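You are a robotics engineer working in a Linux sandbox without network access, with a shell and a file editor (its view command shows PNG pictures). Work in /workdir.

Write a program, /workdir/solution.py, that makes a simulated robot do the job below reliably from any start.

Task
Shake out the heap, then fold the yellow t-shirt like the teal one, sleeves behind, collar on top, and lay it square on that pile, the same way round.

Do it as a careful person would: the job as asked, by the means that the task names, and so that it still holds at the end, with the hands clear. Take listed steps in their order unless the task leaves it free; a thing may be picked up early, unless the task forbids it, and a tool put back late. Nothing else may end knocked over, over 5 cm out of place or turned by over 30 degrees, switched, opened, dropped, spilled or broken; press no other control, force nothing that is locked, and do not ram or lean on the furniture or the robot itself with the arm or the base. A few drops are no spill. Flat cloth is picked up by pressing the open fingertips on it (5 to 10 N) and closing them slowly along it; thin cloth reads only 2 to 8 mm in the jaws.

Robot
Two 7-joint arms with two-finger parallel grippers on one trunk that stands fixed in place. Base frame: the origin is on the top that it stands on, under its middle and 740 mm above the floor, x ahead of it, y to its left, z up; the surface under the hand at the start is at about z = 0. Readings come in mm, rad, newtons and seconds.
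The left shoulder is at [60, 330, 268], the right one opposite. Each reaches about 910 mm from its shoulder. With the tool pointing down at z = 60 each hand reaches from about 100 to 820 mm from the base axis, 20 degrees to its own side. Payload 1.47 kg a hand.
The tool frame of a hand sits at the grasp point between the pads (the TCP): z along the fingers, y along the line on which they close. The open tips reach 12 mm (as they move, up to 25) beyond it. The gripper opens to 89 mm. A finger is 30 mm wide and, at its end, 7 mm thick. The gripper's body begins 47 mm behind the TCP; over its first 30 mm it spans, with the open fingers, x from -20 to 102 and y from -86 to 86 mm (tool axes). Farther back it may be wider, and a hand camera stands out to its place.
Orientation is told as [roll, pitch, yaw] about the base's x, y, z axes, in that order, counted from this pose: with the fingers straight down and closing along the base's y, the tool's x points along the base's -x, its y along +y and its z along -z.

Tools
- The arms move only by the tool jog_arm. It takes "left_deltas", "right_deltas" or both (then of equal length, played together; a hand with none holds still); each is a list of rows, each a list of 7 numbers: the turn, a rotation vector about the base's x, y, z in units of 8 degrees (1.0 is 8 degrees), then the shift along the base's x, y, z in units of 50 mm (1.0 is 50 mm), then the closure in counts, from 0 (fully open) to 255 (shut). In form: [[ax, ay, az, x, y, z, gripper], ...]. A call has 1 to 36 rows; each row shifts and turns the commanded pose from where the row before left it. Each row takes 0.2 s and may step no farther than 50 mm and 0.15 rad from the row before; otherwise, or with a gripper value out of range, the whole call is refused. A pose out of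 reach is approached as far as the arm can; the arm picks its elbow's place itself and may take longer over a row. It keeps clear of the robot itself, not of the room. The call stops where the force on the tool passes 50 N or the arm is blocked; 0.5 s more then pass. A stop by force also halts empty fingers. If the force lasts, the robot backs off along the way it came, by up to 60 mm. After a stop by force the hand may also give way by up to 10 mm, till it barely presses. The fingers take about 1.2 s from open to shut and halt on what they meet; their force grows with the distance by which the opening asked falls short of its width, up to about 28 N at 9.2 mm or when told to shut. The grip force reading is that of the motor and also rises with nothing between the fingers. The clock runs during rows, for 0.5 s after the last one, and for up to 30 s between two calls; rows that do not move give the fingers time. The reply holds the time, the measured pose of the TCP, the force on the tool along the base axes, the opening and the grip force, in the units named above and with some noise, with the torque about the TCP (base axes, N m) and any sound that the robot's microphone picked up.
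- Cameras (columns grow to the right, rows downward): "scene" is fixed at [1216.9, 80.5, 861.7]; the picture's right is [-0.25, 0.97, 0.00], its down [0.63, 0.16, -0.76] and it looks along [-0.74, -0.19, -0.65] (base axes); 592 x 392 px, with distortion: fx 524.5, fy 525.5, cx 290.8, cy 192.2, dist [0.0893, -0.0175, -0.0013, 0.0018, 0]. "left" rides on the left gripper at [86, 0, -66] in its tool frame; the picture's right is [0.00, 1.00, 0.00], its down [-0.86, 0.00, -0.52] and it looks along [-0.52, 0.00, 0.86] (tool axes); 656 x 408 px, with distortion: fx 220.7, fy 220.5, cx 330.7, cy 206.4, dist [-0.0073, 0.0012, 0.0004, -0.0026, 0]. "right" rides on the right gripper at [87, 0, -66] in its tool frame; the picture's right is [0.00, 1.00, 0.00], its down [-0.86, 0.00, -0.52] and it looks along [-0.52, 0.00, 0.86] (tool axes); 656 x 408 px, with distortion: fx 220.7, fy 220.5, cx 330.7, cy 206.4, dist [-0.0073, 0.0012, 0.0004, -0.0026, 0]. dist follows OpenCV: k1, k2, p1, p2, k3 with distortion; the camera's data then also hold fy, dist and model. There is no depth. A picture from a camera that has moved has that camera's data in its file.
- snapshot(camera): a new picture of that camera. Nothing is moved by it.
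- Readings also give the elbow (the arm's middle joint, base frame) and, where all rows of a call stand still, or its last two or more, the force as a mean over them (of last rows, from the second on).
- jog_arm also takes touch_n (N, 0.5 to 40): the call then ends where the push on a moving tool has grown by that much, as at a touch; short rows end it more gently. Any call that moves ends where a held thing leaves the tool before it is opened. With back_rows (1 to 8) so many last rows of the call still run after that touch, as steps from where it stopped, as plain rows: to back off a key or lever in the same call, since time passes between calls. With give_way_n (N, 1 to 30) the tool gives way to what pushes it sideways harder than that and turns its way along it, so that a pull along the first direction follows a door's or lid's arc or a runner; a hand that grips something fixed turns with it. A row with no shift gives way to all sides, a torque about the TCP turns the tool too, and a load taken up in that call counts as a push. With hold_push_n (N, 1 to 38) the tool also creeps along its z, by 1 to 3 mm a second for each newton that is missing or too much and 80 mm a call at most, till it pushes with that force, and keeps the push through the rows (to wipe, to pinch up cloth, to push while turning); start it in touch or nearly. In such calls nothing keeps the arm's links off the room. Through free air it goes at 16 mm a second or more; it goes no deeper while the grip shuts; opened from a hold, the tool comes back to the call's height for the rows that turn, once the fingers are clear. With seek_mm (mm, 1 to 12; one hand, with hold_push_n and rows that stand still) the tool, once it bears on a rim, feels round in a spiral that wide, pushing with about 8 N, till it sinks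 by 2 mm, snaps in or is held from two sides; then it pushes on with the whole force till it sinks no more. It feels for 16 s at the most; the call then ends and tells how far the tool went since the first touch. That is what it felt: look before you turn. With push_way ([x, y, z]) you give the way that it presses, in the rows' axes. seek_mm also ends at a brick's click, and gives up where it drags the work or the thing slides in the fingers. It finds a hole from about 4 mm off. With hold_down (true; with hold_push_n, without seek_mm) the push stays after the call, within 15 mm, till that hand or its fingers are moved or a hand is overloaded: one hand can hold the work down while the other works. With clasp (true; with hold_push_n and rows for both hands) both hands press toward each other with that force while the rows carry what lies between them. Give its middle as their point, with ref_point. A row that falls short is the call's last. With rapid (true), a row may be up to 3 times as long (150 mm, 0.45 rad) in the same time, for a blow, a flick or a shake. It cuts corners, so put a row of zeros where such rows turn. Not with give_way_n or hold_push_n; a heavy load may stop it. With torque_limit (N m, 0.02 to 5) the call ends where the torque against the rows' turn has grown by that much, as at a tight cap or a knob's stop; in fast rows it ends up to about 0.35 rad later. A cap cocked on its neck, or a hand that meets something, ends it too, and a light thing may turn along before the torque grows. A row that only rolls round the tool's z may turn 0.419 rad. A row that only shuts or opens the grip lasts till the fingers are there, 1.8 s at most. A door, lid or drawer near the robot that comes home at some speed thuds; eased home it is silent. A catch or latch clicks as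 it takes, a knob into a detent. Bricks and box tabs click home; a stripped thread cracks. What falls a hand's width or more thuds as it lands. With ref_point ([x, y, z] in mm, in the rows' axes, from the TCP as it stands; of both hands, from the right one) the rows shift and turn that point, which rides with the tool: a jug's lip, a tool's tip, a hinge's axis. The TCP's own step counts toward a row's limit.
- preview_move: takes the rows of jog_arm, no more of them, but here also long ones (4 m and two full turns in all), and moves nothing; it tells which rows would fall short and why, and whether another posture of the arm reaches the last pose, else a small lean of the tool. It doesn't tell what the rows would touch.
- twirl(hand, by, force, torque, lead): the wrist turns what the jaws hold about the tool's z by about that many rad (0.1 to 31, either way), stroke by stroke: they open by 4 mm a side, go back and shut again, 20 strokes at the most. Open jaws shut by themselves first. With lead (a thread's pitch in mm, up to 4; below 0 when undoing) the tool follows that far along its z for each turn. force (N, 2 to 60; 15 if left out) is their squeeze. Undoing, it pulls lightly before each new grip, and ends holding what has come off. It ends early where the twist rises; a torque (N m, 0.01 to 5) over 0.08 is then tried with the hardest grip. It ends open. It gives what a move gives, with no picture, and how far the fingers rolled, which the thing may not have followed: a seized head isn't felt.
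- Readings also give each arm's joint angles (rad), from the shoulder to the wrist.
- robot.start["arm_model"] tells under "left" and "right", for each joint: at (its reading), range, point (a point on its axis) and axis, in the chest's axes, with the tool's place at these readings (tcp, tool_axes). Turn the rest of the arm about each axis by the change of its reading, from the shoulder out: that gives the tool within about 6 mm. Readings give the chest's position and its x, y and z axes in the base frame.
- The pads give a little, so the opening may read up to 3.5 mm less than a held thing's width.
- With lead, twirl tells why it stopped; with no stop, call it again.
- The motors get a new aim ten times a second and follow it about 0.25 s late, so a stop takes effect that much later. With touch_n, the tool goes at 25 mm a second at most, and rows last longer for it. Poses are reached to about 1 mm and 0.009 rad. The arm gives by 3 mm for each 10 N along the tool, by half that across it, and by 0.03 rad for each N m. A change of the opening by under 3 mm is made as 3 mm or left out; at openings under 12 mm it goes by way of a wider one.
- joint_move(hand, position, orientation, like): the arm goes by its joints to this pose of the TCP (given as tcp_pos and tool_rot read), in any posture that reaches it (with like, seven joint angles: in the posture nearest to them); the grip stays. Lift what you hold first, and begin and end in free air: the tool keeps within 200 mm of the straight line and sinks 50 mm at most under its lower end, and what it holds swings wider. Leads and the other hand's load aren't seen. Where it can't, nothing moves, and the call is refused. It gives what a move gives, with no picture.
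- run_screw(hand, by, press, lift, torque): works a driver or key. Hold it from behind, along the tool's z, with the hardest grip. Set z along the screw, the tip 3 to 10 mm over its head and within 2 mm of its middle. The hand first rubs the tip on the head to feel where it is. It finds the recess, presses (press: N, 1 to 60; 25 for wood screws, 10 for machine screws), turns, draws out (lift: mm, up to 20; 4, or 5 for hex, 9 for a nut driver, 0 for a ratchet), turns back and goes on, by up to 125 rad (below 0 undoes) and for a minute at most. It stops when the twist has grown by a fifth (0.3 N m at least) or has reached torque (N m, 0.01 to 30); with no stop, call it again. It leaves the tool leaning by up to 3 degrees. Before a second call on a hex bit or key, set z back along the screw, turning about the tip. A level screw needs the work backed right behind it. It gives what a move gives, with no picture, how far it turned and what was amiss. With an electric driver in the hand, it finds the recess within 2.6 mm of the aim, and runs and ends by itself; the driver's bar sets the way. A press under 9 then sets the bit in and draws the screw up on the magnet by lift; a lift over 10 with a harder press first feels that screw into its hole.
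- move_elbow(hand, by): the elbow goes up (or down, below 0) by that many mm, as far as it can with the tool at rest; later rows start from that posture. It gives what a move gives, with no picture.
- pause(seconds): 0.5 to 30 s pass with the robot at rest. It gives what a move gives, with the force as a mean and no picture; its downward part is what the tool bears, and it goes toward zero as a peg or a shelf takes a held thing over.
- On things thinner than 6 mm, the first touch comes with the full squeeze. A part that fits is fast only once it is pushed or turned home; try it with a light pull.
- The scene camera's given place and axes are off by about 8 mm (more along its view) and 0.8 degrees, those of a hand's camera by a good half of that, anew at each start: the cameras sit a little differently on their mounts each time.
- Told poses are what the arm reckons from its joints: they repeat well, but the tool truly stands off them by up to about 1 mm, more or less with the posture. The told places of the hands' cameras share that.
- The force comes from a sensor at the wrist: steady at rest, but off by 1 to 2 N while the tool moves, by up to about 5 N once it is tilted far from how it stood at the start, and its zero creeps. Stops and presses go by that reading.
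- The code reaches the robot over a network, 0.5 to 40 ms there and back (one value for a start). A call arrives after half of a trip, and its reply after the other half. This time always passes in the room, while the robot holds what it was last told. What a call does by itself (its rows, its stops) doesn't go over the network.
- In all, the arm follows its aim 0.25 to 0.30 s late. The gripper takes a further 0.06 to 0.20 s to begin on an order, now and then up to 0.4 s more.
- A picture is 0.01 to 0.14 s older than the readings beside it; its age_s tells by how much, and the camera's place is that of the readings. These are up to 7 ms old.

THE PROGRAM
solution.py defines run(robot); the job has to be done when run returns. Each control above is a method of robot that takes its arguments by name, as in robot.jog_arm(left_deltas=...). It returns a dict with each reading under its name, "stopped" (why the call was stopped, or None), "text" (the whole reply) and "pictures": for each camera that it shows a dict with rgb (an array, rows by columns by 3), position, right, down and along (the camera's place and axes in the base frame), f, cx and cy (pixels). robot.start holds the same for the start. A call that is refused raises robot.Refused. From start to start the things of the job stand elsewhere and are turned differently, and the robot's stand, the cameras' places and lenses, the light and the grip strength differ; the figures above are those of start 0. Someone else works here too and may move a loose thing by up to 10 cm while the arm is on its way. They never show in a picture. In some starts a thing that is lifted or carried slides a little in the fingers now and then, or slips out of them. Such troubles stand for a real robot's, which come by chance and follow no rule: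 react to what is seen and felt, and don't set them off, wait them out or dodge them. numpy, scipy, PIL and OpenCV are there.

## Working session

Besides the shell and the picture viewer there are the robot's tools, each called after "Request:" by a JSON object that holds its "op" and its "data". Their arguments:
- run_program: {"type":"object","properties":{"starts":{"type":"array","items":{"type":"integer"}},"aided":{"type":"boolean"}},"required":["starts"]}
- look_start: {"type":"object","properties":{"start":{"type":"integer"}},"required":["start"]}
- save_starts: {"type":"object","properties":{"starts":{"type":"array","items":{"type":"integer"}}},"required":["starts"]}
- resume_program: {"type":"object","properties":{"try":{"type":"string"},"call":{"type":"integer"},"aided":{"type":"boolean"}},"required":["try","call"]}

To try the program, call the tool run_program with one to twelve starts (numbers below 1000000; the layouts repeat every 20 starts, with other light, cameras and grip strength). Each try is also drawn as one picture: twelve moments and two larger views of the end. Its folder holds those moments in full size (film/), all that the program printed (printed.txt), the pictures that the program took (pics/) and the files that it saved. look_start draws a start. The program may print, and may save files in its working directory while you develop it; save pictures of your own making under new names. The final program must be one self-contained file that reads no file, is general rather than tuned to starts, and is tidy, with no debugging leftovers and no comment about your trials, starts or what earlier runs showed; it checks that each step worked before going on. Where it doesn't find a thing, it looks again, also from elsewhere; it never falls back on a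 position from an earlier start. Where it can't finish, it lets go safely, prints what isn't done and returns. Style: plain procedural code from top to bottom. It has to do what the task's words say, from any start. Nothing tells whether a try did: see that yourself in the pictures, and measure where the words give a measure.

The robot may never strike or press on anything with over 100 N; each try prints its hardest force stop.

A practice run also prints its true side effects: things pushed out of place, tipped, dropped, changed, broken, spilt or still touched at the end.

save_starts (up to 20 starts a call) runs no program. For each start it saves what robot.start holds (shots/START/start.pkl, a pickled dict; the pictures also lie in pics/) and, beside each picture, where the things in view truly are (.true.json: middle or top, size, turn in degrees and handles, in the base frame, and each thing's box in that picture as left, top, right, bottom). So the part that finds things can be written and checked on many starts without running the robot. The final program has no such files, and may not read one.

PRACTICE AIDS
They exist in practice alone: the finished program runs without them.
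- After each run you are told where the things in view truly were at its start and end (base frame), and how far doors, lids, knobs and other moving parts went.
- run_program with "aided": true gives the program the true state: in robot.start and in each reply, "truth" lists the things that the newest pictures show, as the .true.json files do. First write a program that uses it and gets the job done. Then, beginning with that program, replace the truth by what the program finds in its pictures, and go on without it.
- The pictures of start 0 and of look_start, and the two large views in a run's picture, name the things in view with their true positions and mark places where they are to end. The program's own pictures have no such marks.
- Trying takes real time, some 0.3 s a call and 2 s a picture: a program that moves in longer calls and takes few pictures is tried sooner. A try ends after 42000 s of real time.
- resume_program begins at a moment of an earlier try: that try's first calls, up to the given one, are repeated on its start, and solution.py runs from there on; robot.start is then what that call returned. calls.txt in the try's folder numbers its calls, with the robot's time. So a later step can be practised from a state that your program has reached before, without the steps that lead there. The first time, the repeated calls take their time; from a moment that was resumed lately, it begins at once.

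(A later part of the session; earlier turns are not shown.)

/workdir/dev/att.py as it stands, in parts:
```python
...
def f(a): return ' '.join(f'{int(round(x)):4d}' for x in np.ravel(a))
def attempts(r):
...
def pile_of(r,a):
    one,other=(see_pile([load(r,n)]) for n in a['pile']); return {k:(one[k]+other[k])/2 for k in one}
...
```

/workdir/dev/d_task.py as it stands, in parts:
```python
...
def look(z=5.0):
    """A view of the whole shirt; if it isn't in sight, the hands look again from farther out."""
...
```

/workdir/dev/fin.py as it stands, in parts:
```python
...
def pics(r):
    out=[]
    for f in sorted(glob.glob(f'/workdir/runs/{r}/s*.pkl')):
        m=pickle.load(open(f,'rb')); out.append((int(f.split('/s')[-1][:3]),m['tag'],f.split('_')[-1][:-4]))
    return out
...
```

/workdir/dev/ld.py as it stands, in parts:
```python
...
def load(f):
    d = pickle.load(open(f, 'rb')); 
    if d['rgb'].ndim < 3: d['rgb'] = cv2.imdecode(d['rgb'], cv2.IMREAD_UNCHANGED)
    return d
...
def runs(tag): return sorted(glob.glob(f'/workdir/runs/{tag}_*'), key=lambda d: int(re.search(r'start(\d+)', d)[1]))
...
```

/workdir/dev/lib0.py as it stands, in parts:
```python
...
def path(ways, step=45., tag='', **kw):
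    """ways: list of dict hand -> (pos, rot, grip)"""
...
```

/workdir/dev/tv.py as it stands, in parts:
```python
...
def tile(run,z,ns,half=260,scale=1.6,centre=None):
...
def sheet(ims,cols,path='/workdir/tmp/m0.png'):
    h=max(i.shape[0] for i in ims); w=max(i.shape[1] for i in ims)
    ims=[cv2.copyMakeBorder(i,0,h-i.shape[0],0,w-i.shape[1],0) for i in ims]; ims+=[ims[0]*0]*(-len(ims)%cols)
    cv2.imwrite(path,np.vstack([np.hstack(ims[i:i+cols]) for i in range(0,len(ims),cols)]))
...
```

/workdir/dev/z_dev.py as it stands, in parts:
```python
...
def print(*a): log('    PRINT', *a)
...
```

View /workdir/tmp/m0.png

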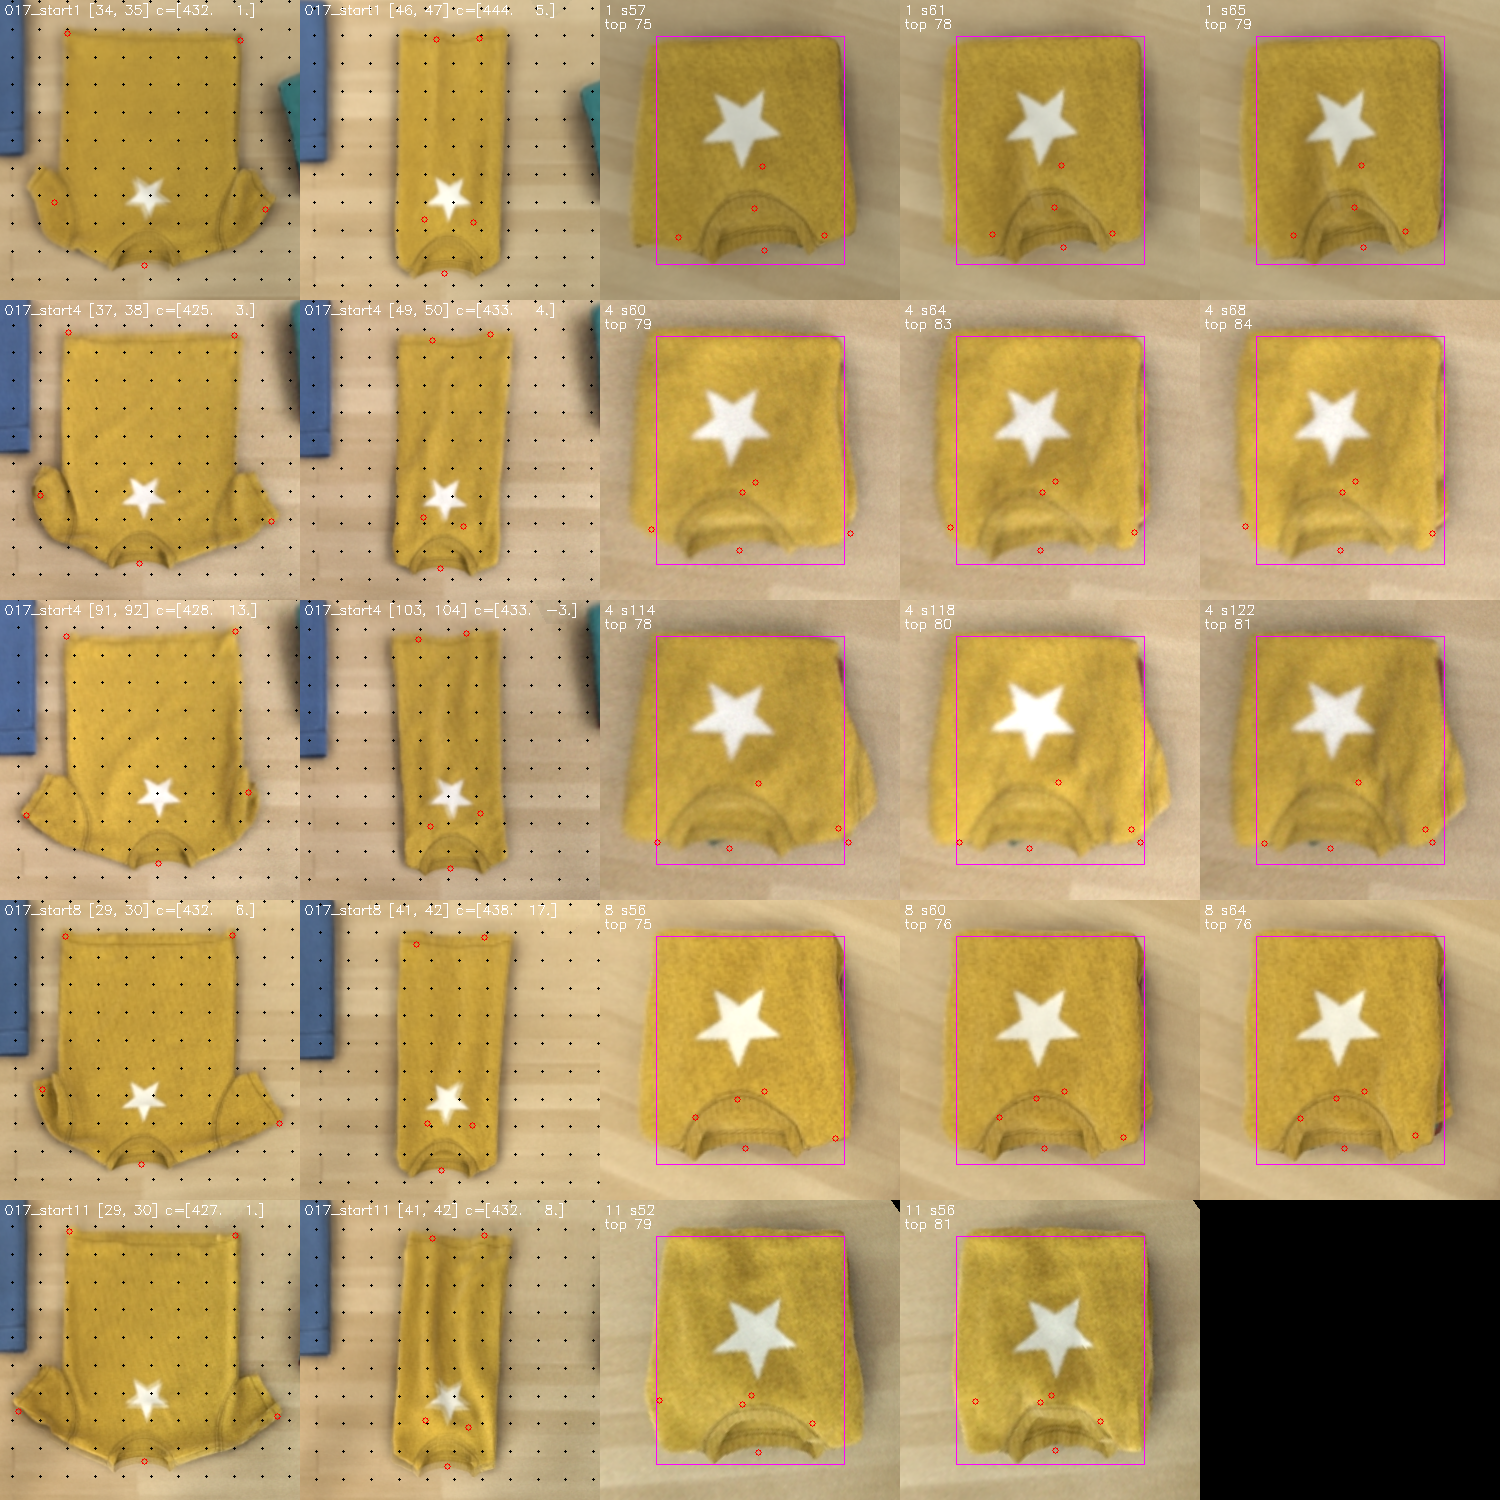

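```bash
cd /workdir; python dev/att.py 017 12,14,15,18
```

```text
017_start12 pile  528 -326  177  211  175 true  524 -326  176
   edges    2   25   -9   13 size   -7   38 teal    0    0    0    0 neck    4 fill/crease [0.55 0.37] top 78.0 true neck   90   -2
   edges    2   17   -8   11 size   -6   28 teal    0    0    0    0 neck    3 fill/crease [0.53 0.43] top 82.0 true neck   91   -2
   edges    1   13   -8   12 size   -7   25 teal    0    0    0    0 neck    3 fill/crease [0.5  0.43] top 81.0 true neck   91   -2
017_start12 pile  528 -326  177  211  175 true  524 -326  176
   edges    0   16   -6   20 size   -5   36 teal    0    0    0    0 neck   -3 fill/crease [0.52 0.4 ] top 76.0 true neck   95    0
   edges    0    8   -4   13 size   -4   21 teal    0    0    0    0 neck    1 fill/crease [0.36 0.45] top 80.0 true neck   97    0
   edges   -1    7   -3   12 size   -4   19 teal    0    0    0    0 neck    1 fill/crease [0.33 0.47] top 79.0 true neck   98   -1
017_start14 pile  465 -425  208  205  171 true  462 -425  208
   edges   -2    9   -5   13 size   -6   22 teal    0    0    0    0 neck   -1 fill/crease [0.39 0.47] top 76.0 true neck   96    2
   edges   -2    4   -3    7 size   -5   11 teal    0    0    0    0 neck    0 fill/crease [0.28 0.52] top 79.0 true neck   97    2
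017_start15 pile  572 -365  203  208  173 true  568 -365  202
   edges    8   13  -11   11 size   -2   24 teal    0    0    0    0 neck  -15 fill/crease [0.55 0.48] top 74.0 true neck   88  -14
   edges    8    6  -13    5 size   -5   11 teal    0    0    0    0 neck  -15 fill/crease [0.38 0.49] top 76.0 true neck   83  -16
017_start18 pile  488 -359  172  203  169 true  485 -359  172
   edges    2   21   -9   19 size   -7   39 teal    0    0    0    0 neck   -4 fill/crease [0.75 0.53] top 73.0 true neck   93   -3
   edges    2   14   -8    8 size   -6   22 teal    0    0    0    0 neck   -2 fill/crease [0.52 0.52] top 78.0 true neck   94   -5
   edges    1    7   -6    7 size   -4   14 teal    0    0    0    0 neck   -4 fill/crease [0.45 0.52] top 78.0 true neck   94   -5
```

View /workdir/tmp/m0.png

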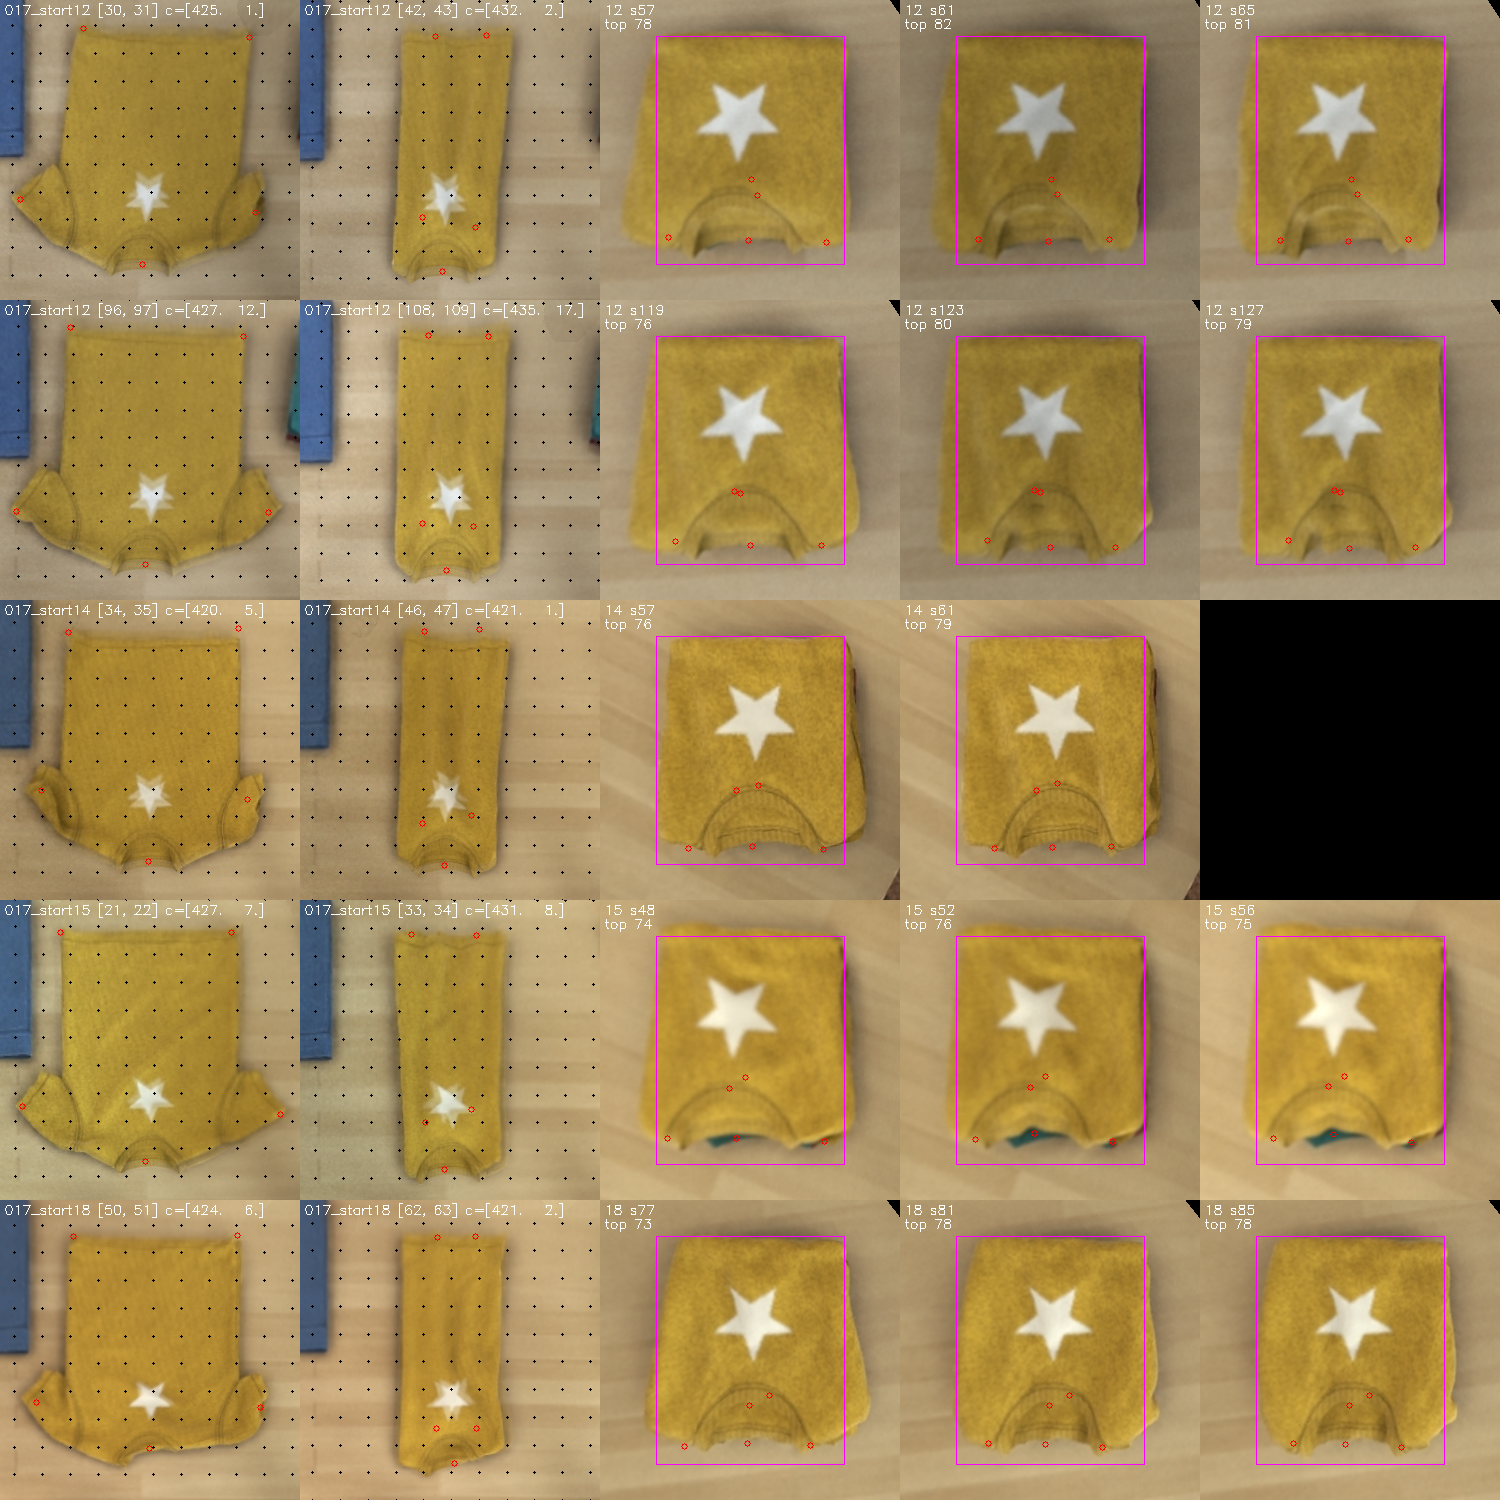

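```bash
cd /workdir; python dev/att.py 017 26,27,33,36
```

```text
017_start26 pile  552 -306  176  201  168 true  550 -308  175
   edges   -3   21   -4   12 size   -6   33 teal    0    0    0    0 neck    1 fill/crease [0.73 0.41] top 76.0 true neck   96   -7
   edges   -3   11   -3    2 size   -5   14 teal    0    0    0    0 neck   -4 fill/crease [0.44 0.41] top 79.0 true neck   98   -7
   edges   -4    5   -2    2 size   -6    7 teal    0    0    0    0 neck   -5 fill/crease [0.32 0.42] top 79.0 true neck   98   -6
017_start27 pile  593 -297  189  210  175 true  591 -299  187
   edges    2   22   -1   16 size    1   38 teal    0    0    0    0 neck   -5 fill/crease [0.62 0.39] top 74.0 true neck  101   -6
   edges    1   14    1   13 size    2   27 teal    0    0    0    0 neck   -6 fill/crease [0.5  0.41] top 75.0 true neck  101   -5
   edges    1   10    2   11 size    2   21 teal    0    0    0    0 neck   -8 fill/crease [0.42 0.41] top 76.0 true neck  101   -5
017_start27 pile  594 -297  189  210  175 true  591 -299  187
   edges   -2   21   -1   18 size   -3   39 teal    0    0    0    0 neck    0 fill/crease [0.55 0.4 ] top 75.0 true neck  100    1
   edges   -3   12   -1   17 size   -4   29 teal    0    0    0    0 neck   -5 fill/crease [0.41 0.42] top 79.0 true neck  101    1
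   edges   -3   10   -1   16 size   -3   26 teal    0    0    0    0 neck   -8 fill/crease [0.37 0.43] top 79.0 true neck  101    1
017_start33 pile  463 -372  171  203  169 true  460 -372  170
   edges   -1   18   -3   19 size   -4   37 teal    0    0    0    0 neck    3 fill/crease [0.8  0.38] top 75.0 true neck   97    5
   edges   -2    9   -1    7 size   -2   15 teal    0    0    0    0 neck    3 fill/crease [0.48 0.39] top 80.0 true neck   97    5
017_start36 pile  600 -258  171  208  174 true  597 -257  170
   edges    9   25   -8   -3 size    0   23 teal    0    0    0    0 neck   -8 fill/crease [0.6  0.57] top 76.0 true neck   93  -20
   edges    8   19   -7   -2 size    1   17 teal    0    0    0    0 neck   -8 fill/crease [0.54 0.52] top 76.0 true neck   96  -16
   edges    8   14   -7   -2 size    1   12 teal    0    0    0    0 neck   -5 fill/crease [0.45 0.56] top 78.0 true neck  100  -14
```

View /workdir/tmp/m0.png

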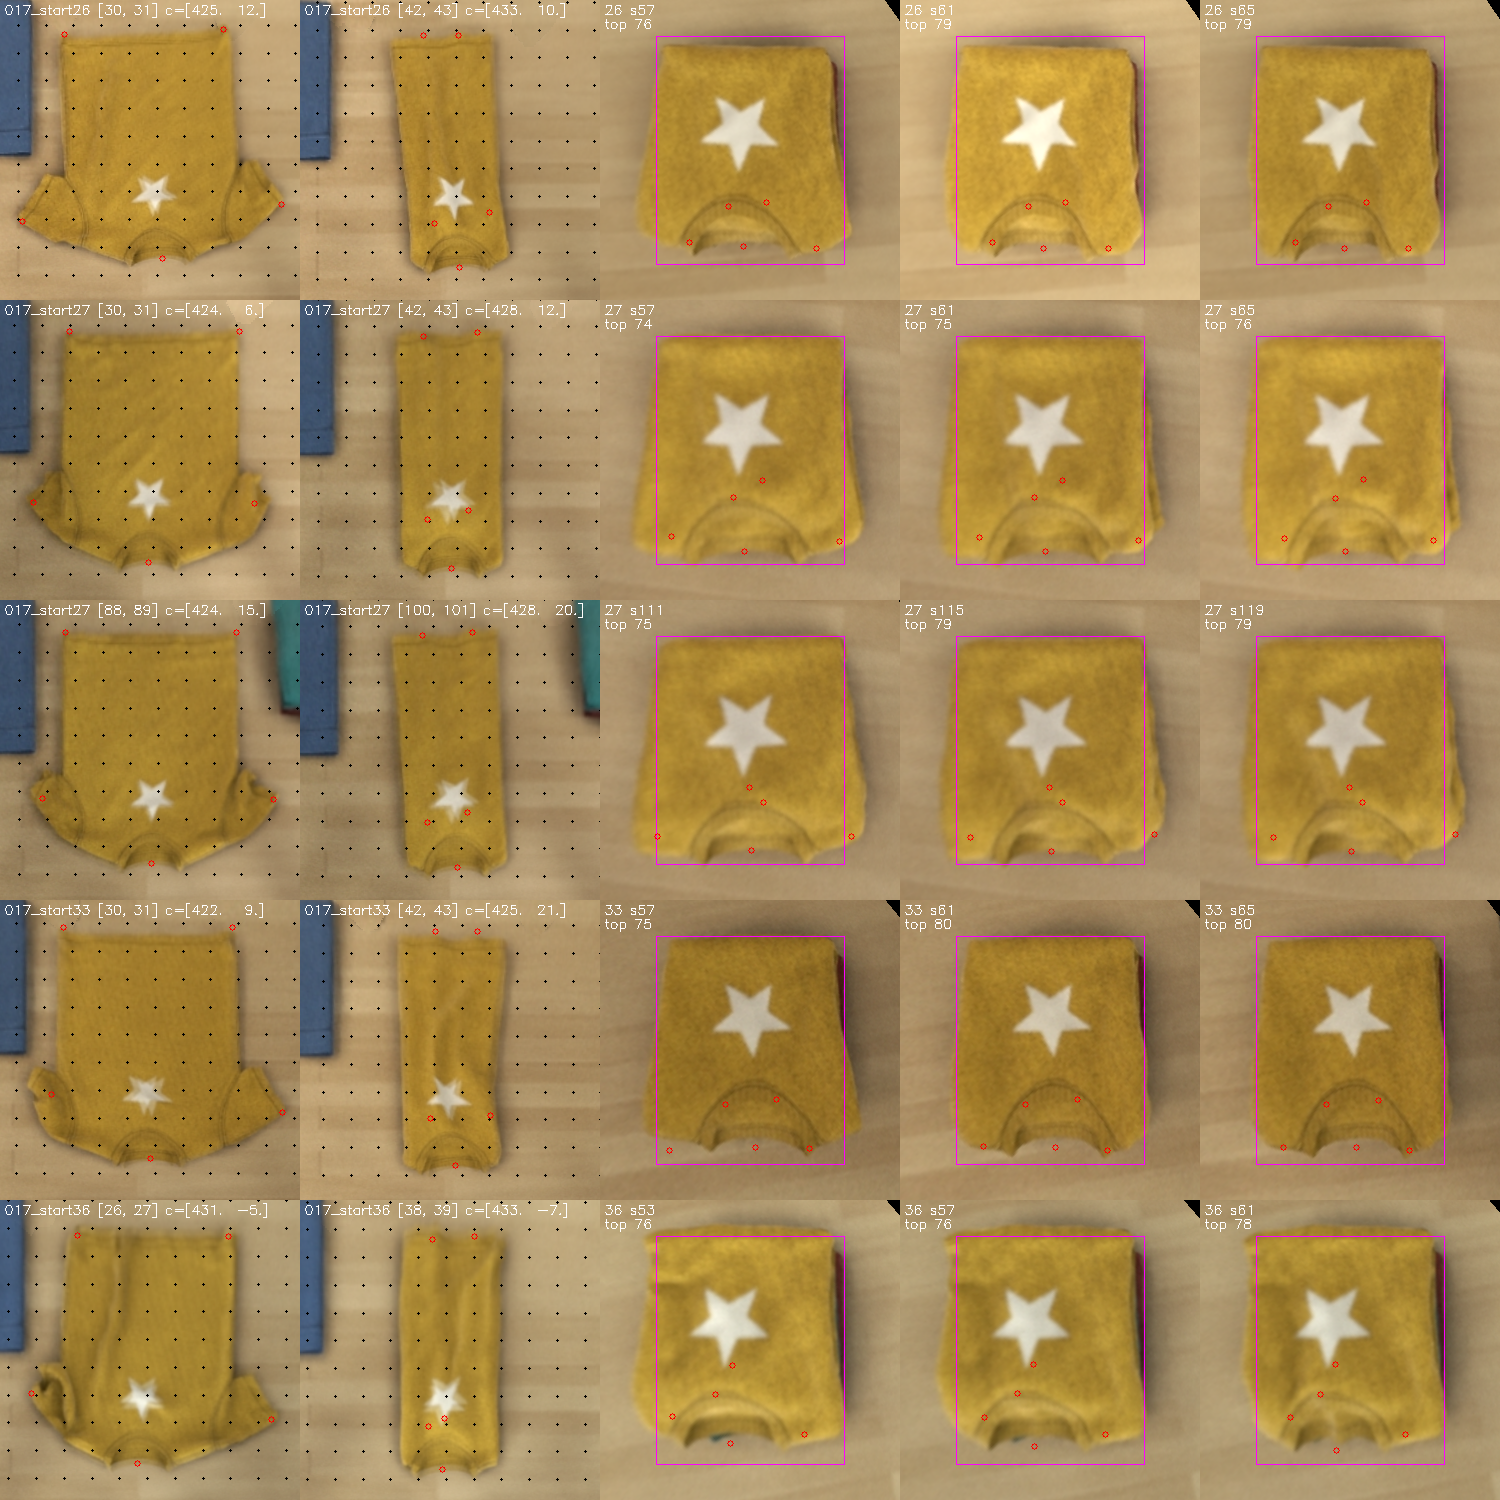

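```bash
cd /workdir; python - <<'E'
import sys; sys.path.insert(0,'/workdir/dev')
from att import *
for r in runs('017'):
    a=attempts(r)[0]; m=load(r,a['pile'][0])
    print(r,[ (t['name'][:18],t.get('size')) for t in m['truth'] if 'folded' in t['name']], round(m['f'],1), f(pile_of(r,a)['size']), m['position'].round())
print(m['truth'])
m=load(r,a['looks'][0]); print(m['truth'])
E
cat tmp/side.py; python tmp/side.py 017
```

```text
017_start1 [('folded small teal ', [189.0, 229.0, 21.0]), ('folded small red t', [189.0, 229.0, 21.0])] 220.7  206  172 [ 520. -440.  391.]
017_start4 [('folded small teal ', [189.0, 229.0, 21.0]), ('folded small red t', [189.0, 229.0, 21.0])] 220.7  207  173 [ 636. -449.  390.]
017_start8 [('folded small teal ', [189.0, 229.0, 21.0]), ('folded small red t', [189.0, 229.0, 21.0])] 220.7  209  174 [ 597. -503.  390.]
017_start11 [('folded small teal ', [189.0, 229.0, 21.0]), ('folded small red t', [189.0, 229.0, 21.0])] 220.7  212  176 [ 544. -471.  391.]
017_start12 [('folded small teal ', [189.0, 229.0, 21.0]), ('folded small red t', [189.0, 229.0, 21.0])] 220.7  211  175 [ 591. -436.  390.]
017_start14 [('folded small teal ', [189.0, 229.0, 21.0]), ('folded small red t', [189.0, 229.0, 21.0])] 220.7  205  171 [ 511. -528.  389.]
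017_start15 [('folded small teal ', [189.0, 229.0, 21.0]), ('folded small red t', [189.0, 229.0, 21.0])] 220.7  208  173 [ 624. -476.  390.]
017_start18 [('folded small teal ', [189.0, 229.0, 21.0]), ('folded small red t', [189.0, 229.0, 21.0])] 220.7  203  169 [ 535. -456.  389.]
017_start26 [('folded small teal ', [189.0, 229.0, 21.0]), ('folded small red t', [189.0, 229.0, 21.0])] 220.7  201  168 [ 604. -406.  388.]
017_start27 [('folded small teal ', [189.0, 229.0, 21.0]), ('folded small red t', [189.0, 229.0, 21.0])] 220.7  210  175 [ 647. -404.  390.]
017_start33 [('folded small teal ', [189.0, 229.0, 21.0]), ('folded small red t', [189.0, 229.0, 21.0])] 220.7  203  169 [ 514. -471.  390.]
017_start36 [('folded small teal ', [189.0, 229.0, 21.0]), ('folded small red t', [189.0, 229.0, 21.0])] 220.7  208  174 [ 652. -373.  391.]
[{'name': 'small yellow t-shirt', 'centre': [410.0, -2.0, 9.0], 'corners': [[635.0, 81.0, 5.0], [217.0, 77.0, 10.0], [228.0, -84.0, 13.0], [626.0, -104.0, 10.0]], 'top_z': 27.0, 'own_corners': [[638.0, -50.0, 2.0], [632.0, 26.0, 2.0], [310.0, 3.0, 4.0], [296.0, 32.0, 6.0]], 'lies_open': 0.5, 'neck': [218.0, 7.0, 2.0]}, {'name': 'folded small teal t-shirt', 'centre': [597.0, -257.0, 31.0], 'size': [189.0, 229.0, 21.0], 'yaw': 80.0, 'tilt': 0, 'foot_top_z': [21.0, 42.0]}, {'name': 'folded small red t-shirt', 'centre': [587.0, -253.0, 10.0], 'size': [189.0, 229.0, 21.0], 'yaw': 78.0, 'tilt': 0, 'foot_top_z': [-2.0, 22.0]}]
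[{'name': 'small yellow t-shirt', 'centre': [616.0, -248.0, 55.0], 'corners': [[724.0, -178.0, 58.0], [535.0, -134.0, 44.0], [498.0, -326.0, 61.0], [698.0, -354.0, 51.0]], 'top_z': 76.0, 'own_corners': [[507.0, -293.0, 51.0], [550.0, -167.0, 50.0], [589.0, -236.0, 55.0], [564.0, -213.0, 62.0]], 'lies_open': 0.29, 'neck': [512.0, -219.0, 43.0]}, {'name': 'folded small teal t-shirt', 'centre': [600.0, -256.0, 31.0], 'size': [189.0, 229.0, 21.0], 'yaw': 79.0, 'tilt': 0, 'foot_top_z': [21.0, 42.0]}, {'name': 'folded small red t-shirt', 'centre': [589.0, -253.0, 10.0], 'size': [189.0, 229.0, 21.0], 'yaw': 77.0, 'tilt': 0, 'foot_top_z': [-2.0, 22.0]}]
import sys; sys.path.insert(0,'/workdir/dev')
from fin import *
ims=[]
for r in runs(sys.argv[1],sys.argv[2] if len(sys.argv)>2 else None):
    for n,t,c in pics(r):
        if t=='inspect':
            m=load(r,n); F=teal(r,n)
            # virtual camera looking at the pile, upright
            C=m['position']; T=np.r_[F[:2],45]; a=g['unit'](T-C); rt=g['unit'](np.cross(a,[0,0,1])); dn=np.cross(a,rt); d=np.linalg.norm(T-C)
            U,V=np.meshgrid(np.arange(-165,165,.75),np.arange(-105,95,.75)); P=T+U[...,None]*rt+V[...,None]*dn
            uv=g['project'](m,P).astype(np.float32); im=cv2.remap(m['rgb'],uv[...,0],uv[...,1],cv2.INTER_CUBIC)[...,::-1].copy()
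            cv2.putText(im,r,(4,14),0,.45,(255,255,255),1); ims.append(im)
sheet(ims,4)
```

View /workdir/tmp/m0.png

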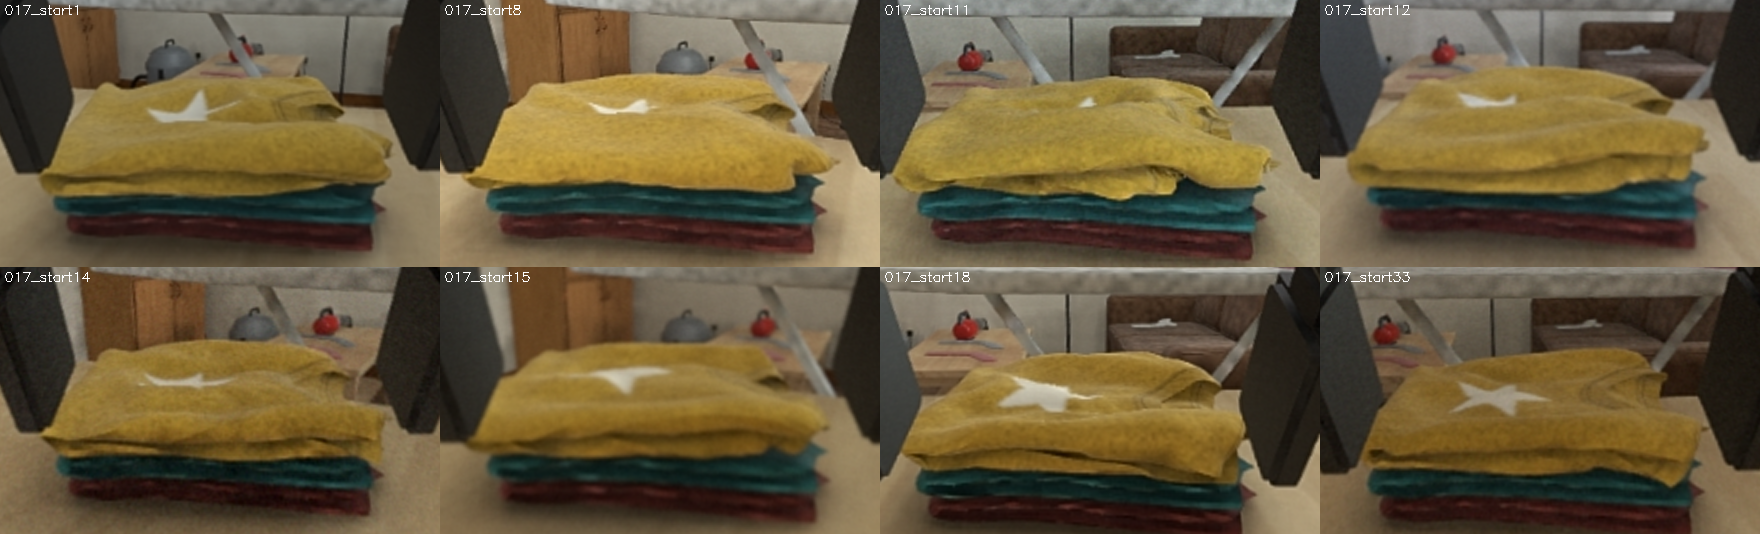

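```bash
cd /workdir; python - <<'E'
import sys; sys.path.insert(0,'/workdir/dev')
from att import *
r='017_start36'; P=pics(r); L=[n for n,t,c in P if t=='shake_out.look.survey' and c=='left']
print(L)
ims=[tile(r,5,[n,n+1],420,0.9,(430,0)) for n in L[-8:]]
sheet(ims,4)
E
```

```text
[1, 6, 10, 14, 18, 22, 26, 63, 68, 72, 76, 80, 84, 88, 92, 96, 100, 104]
```

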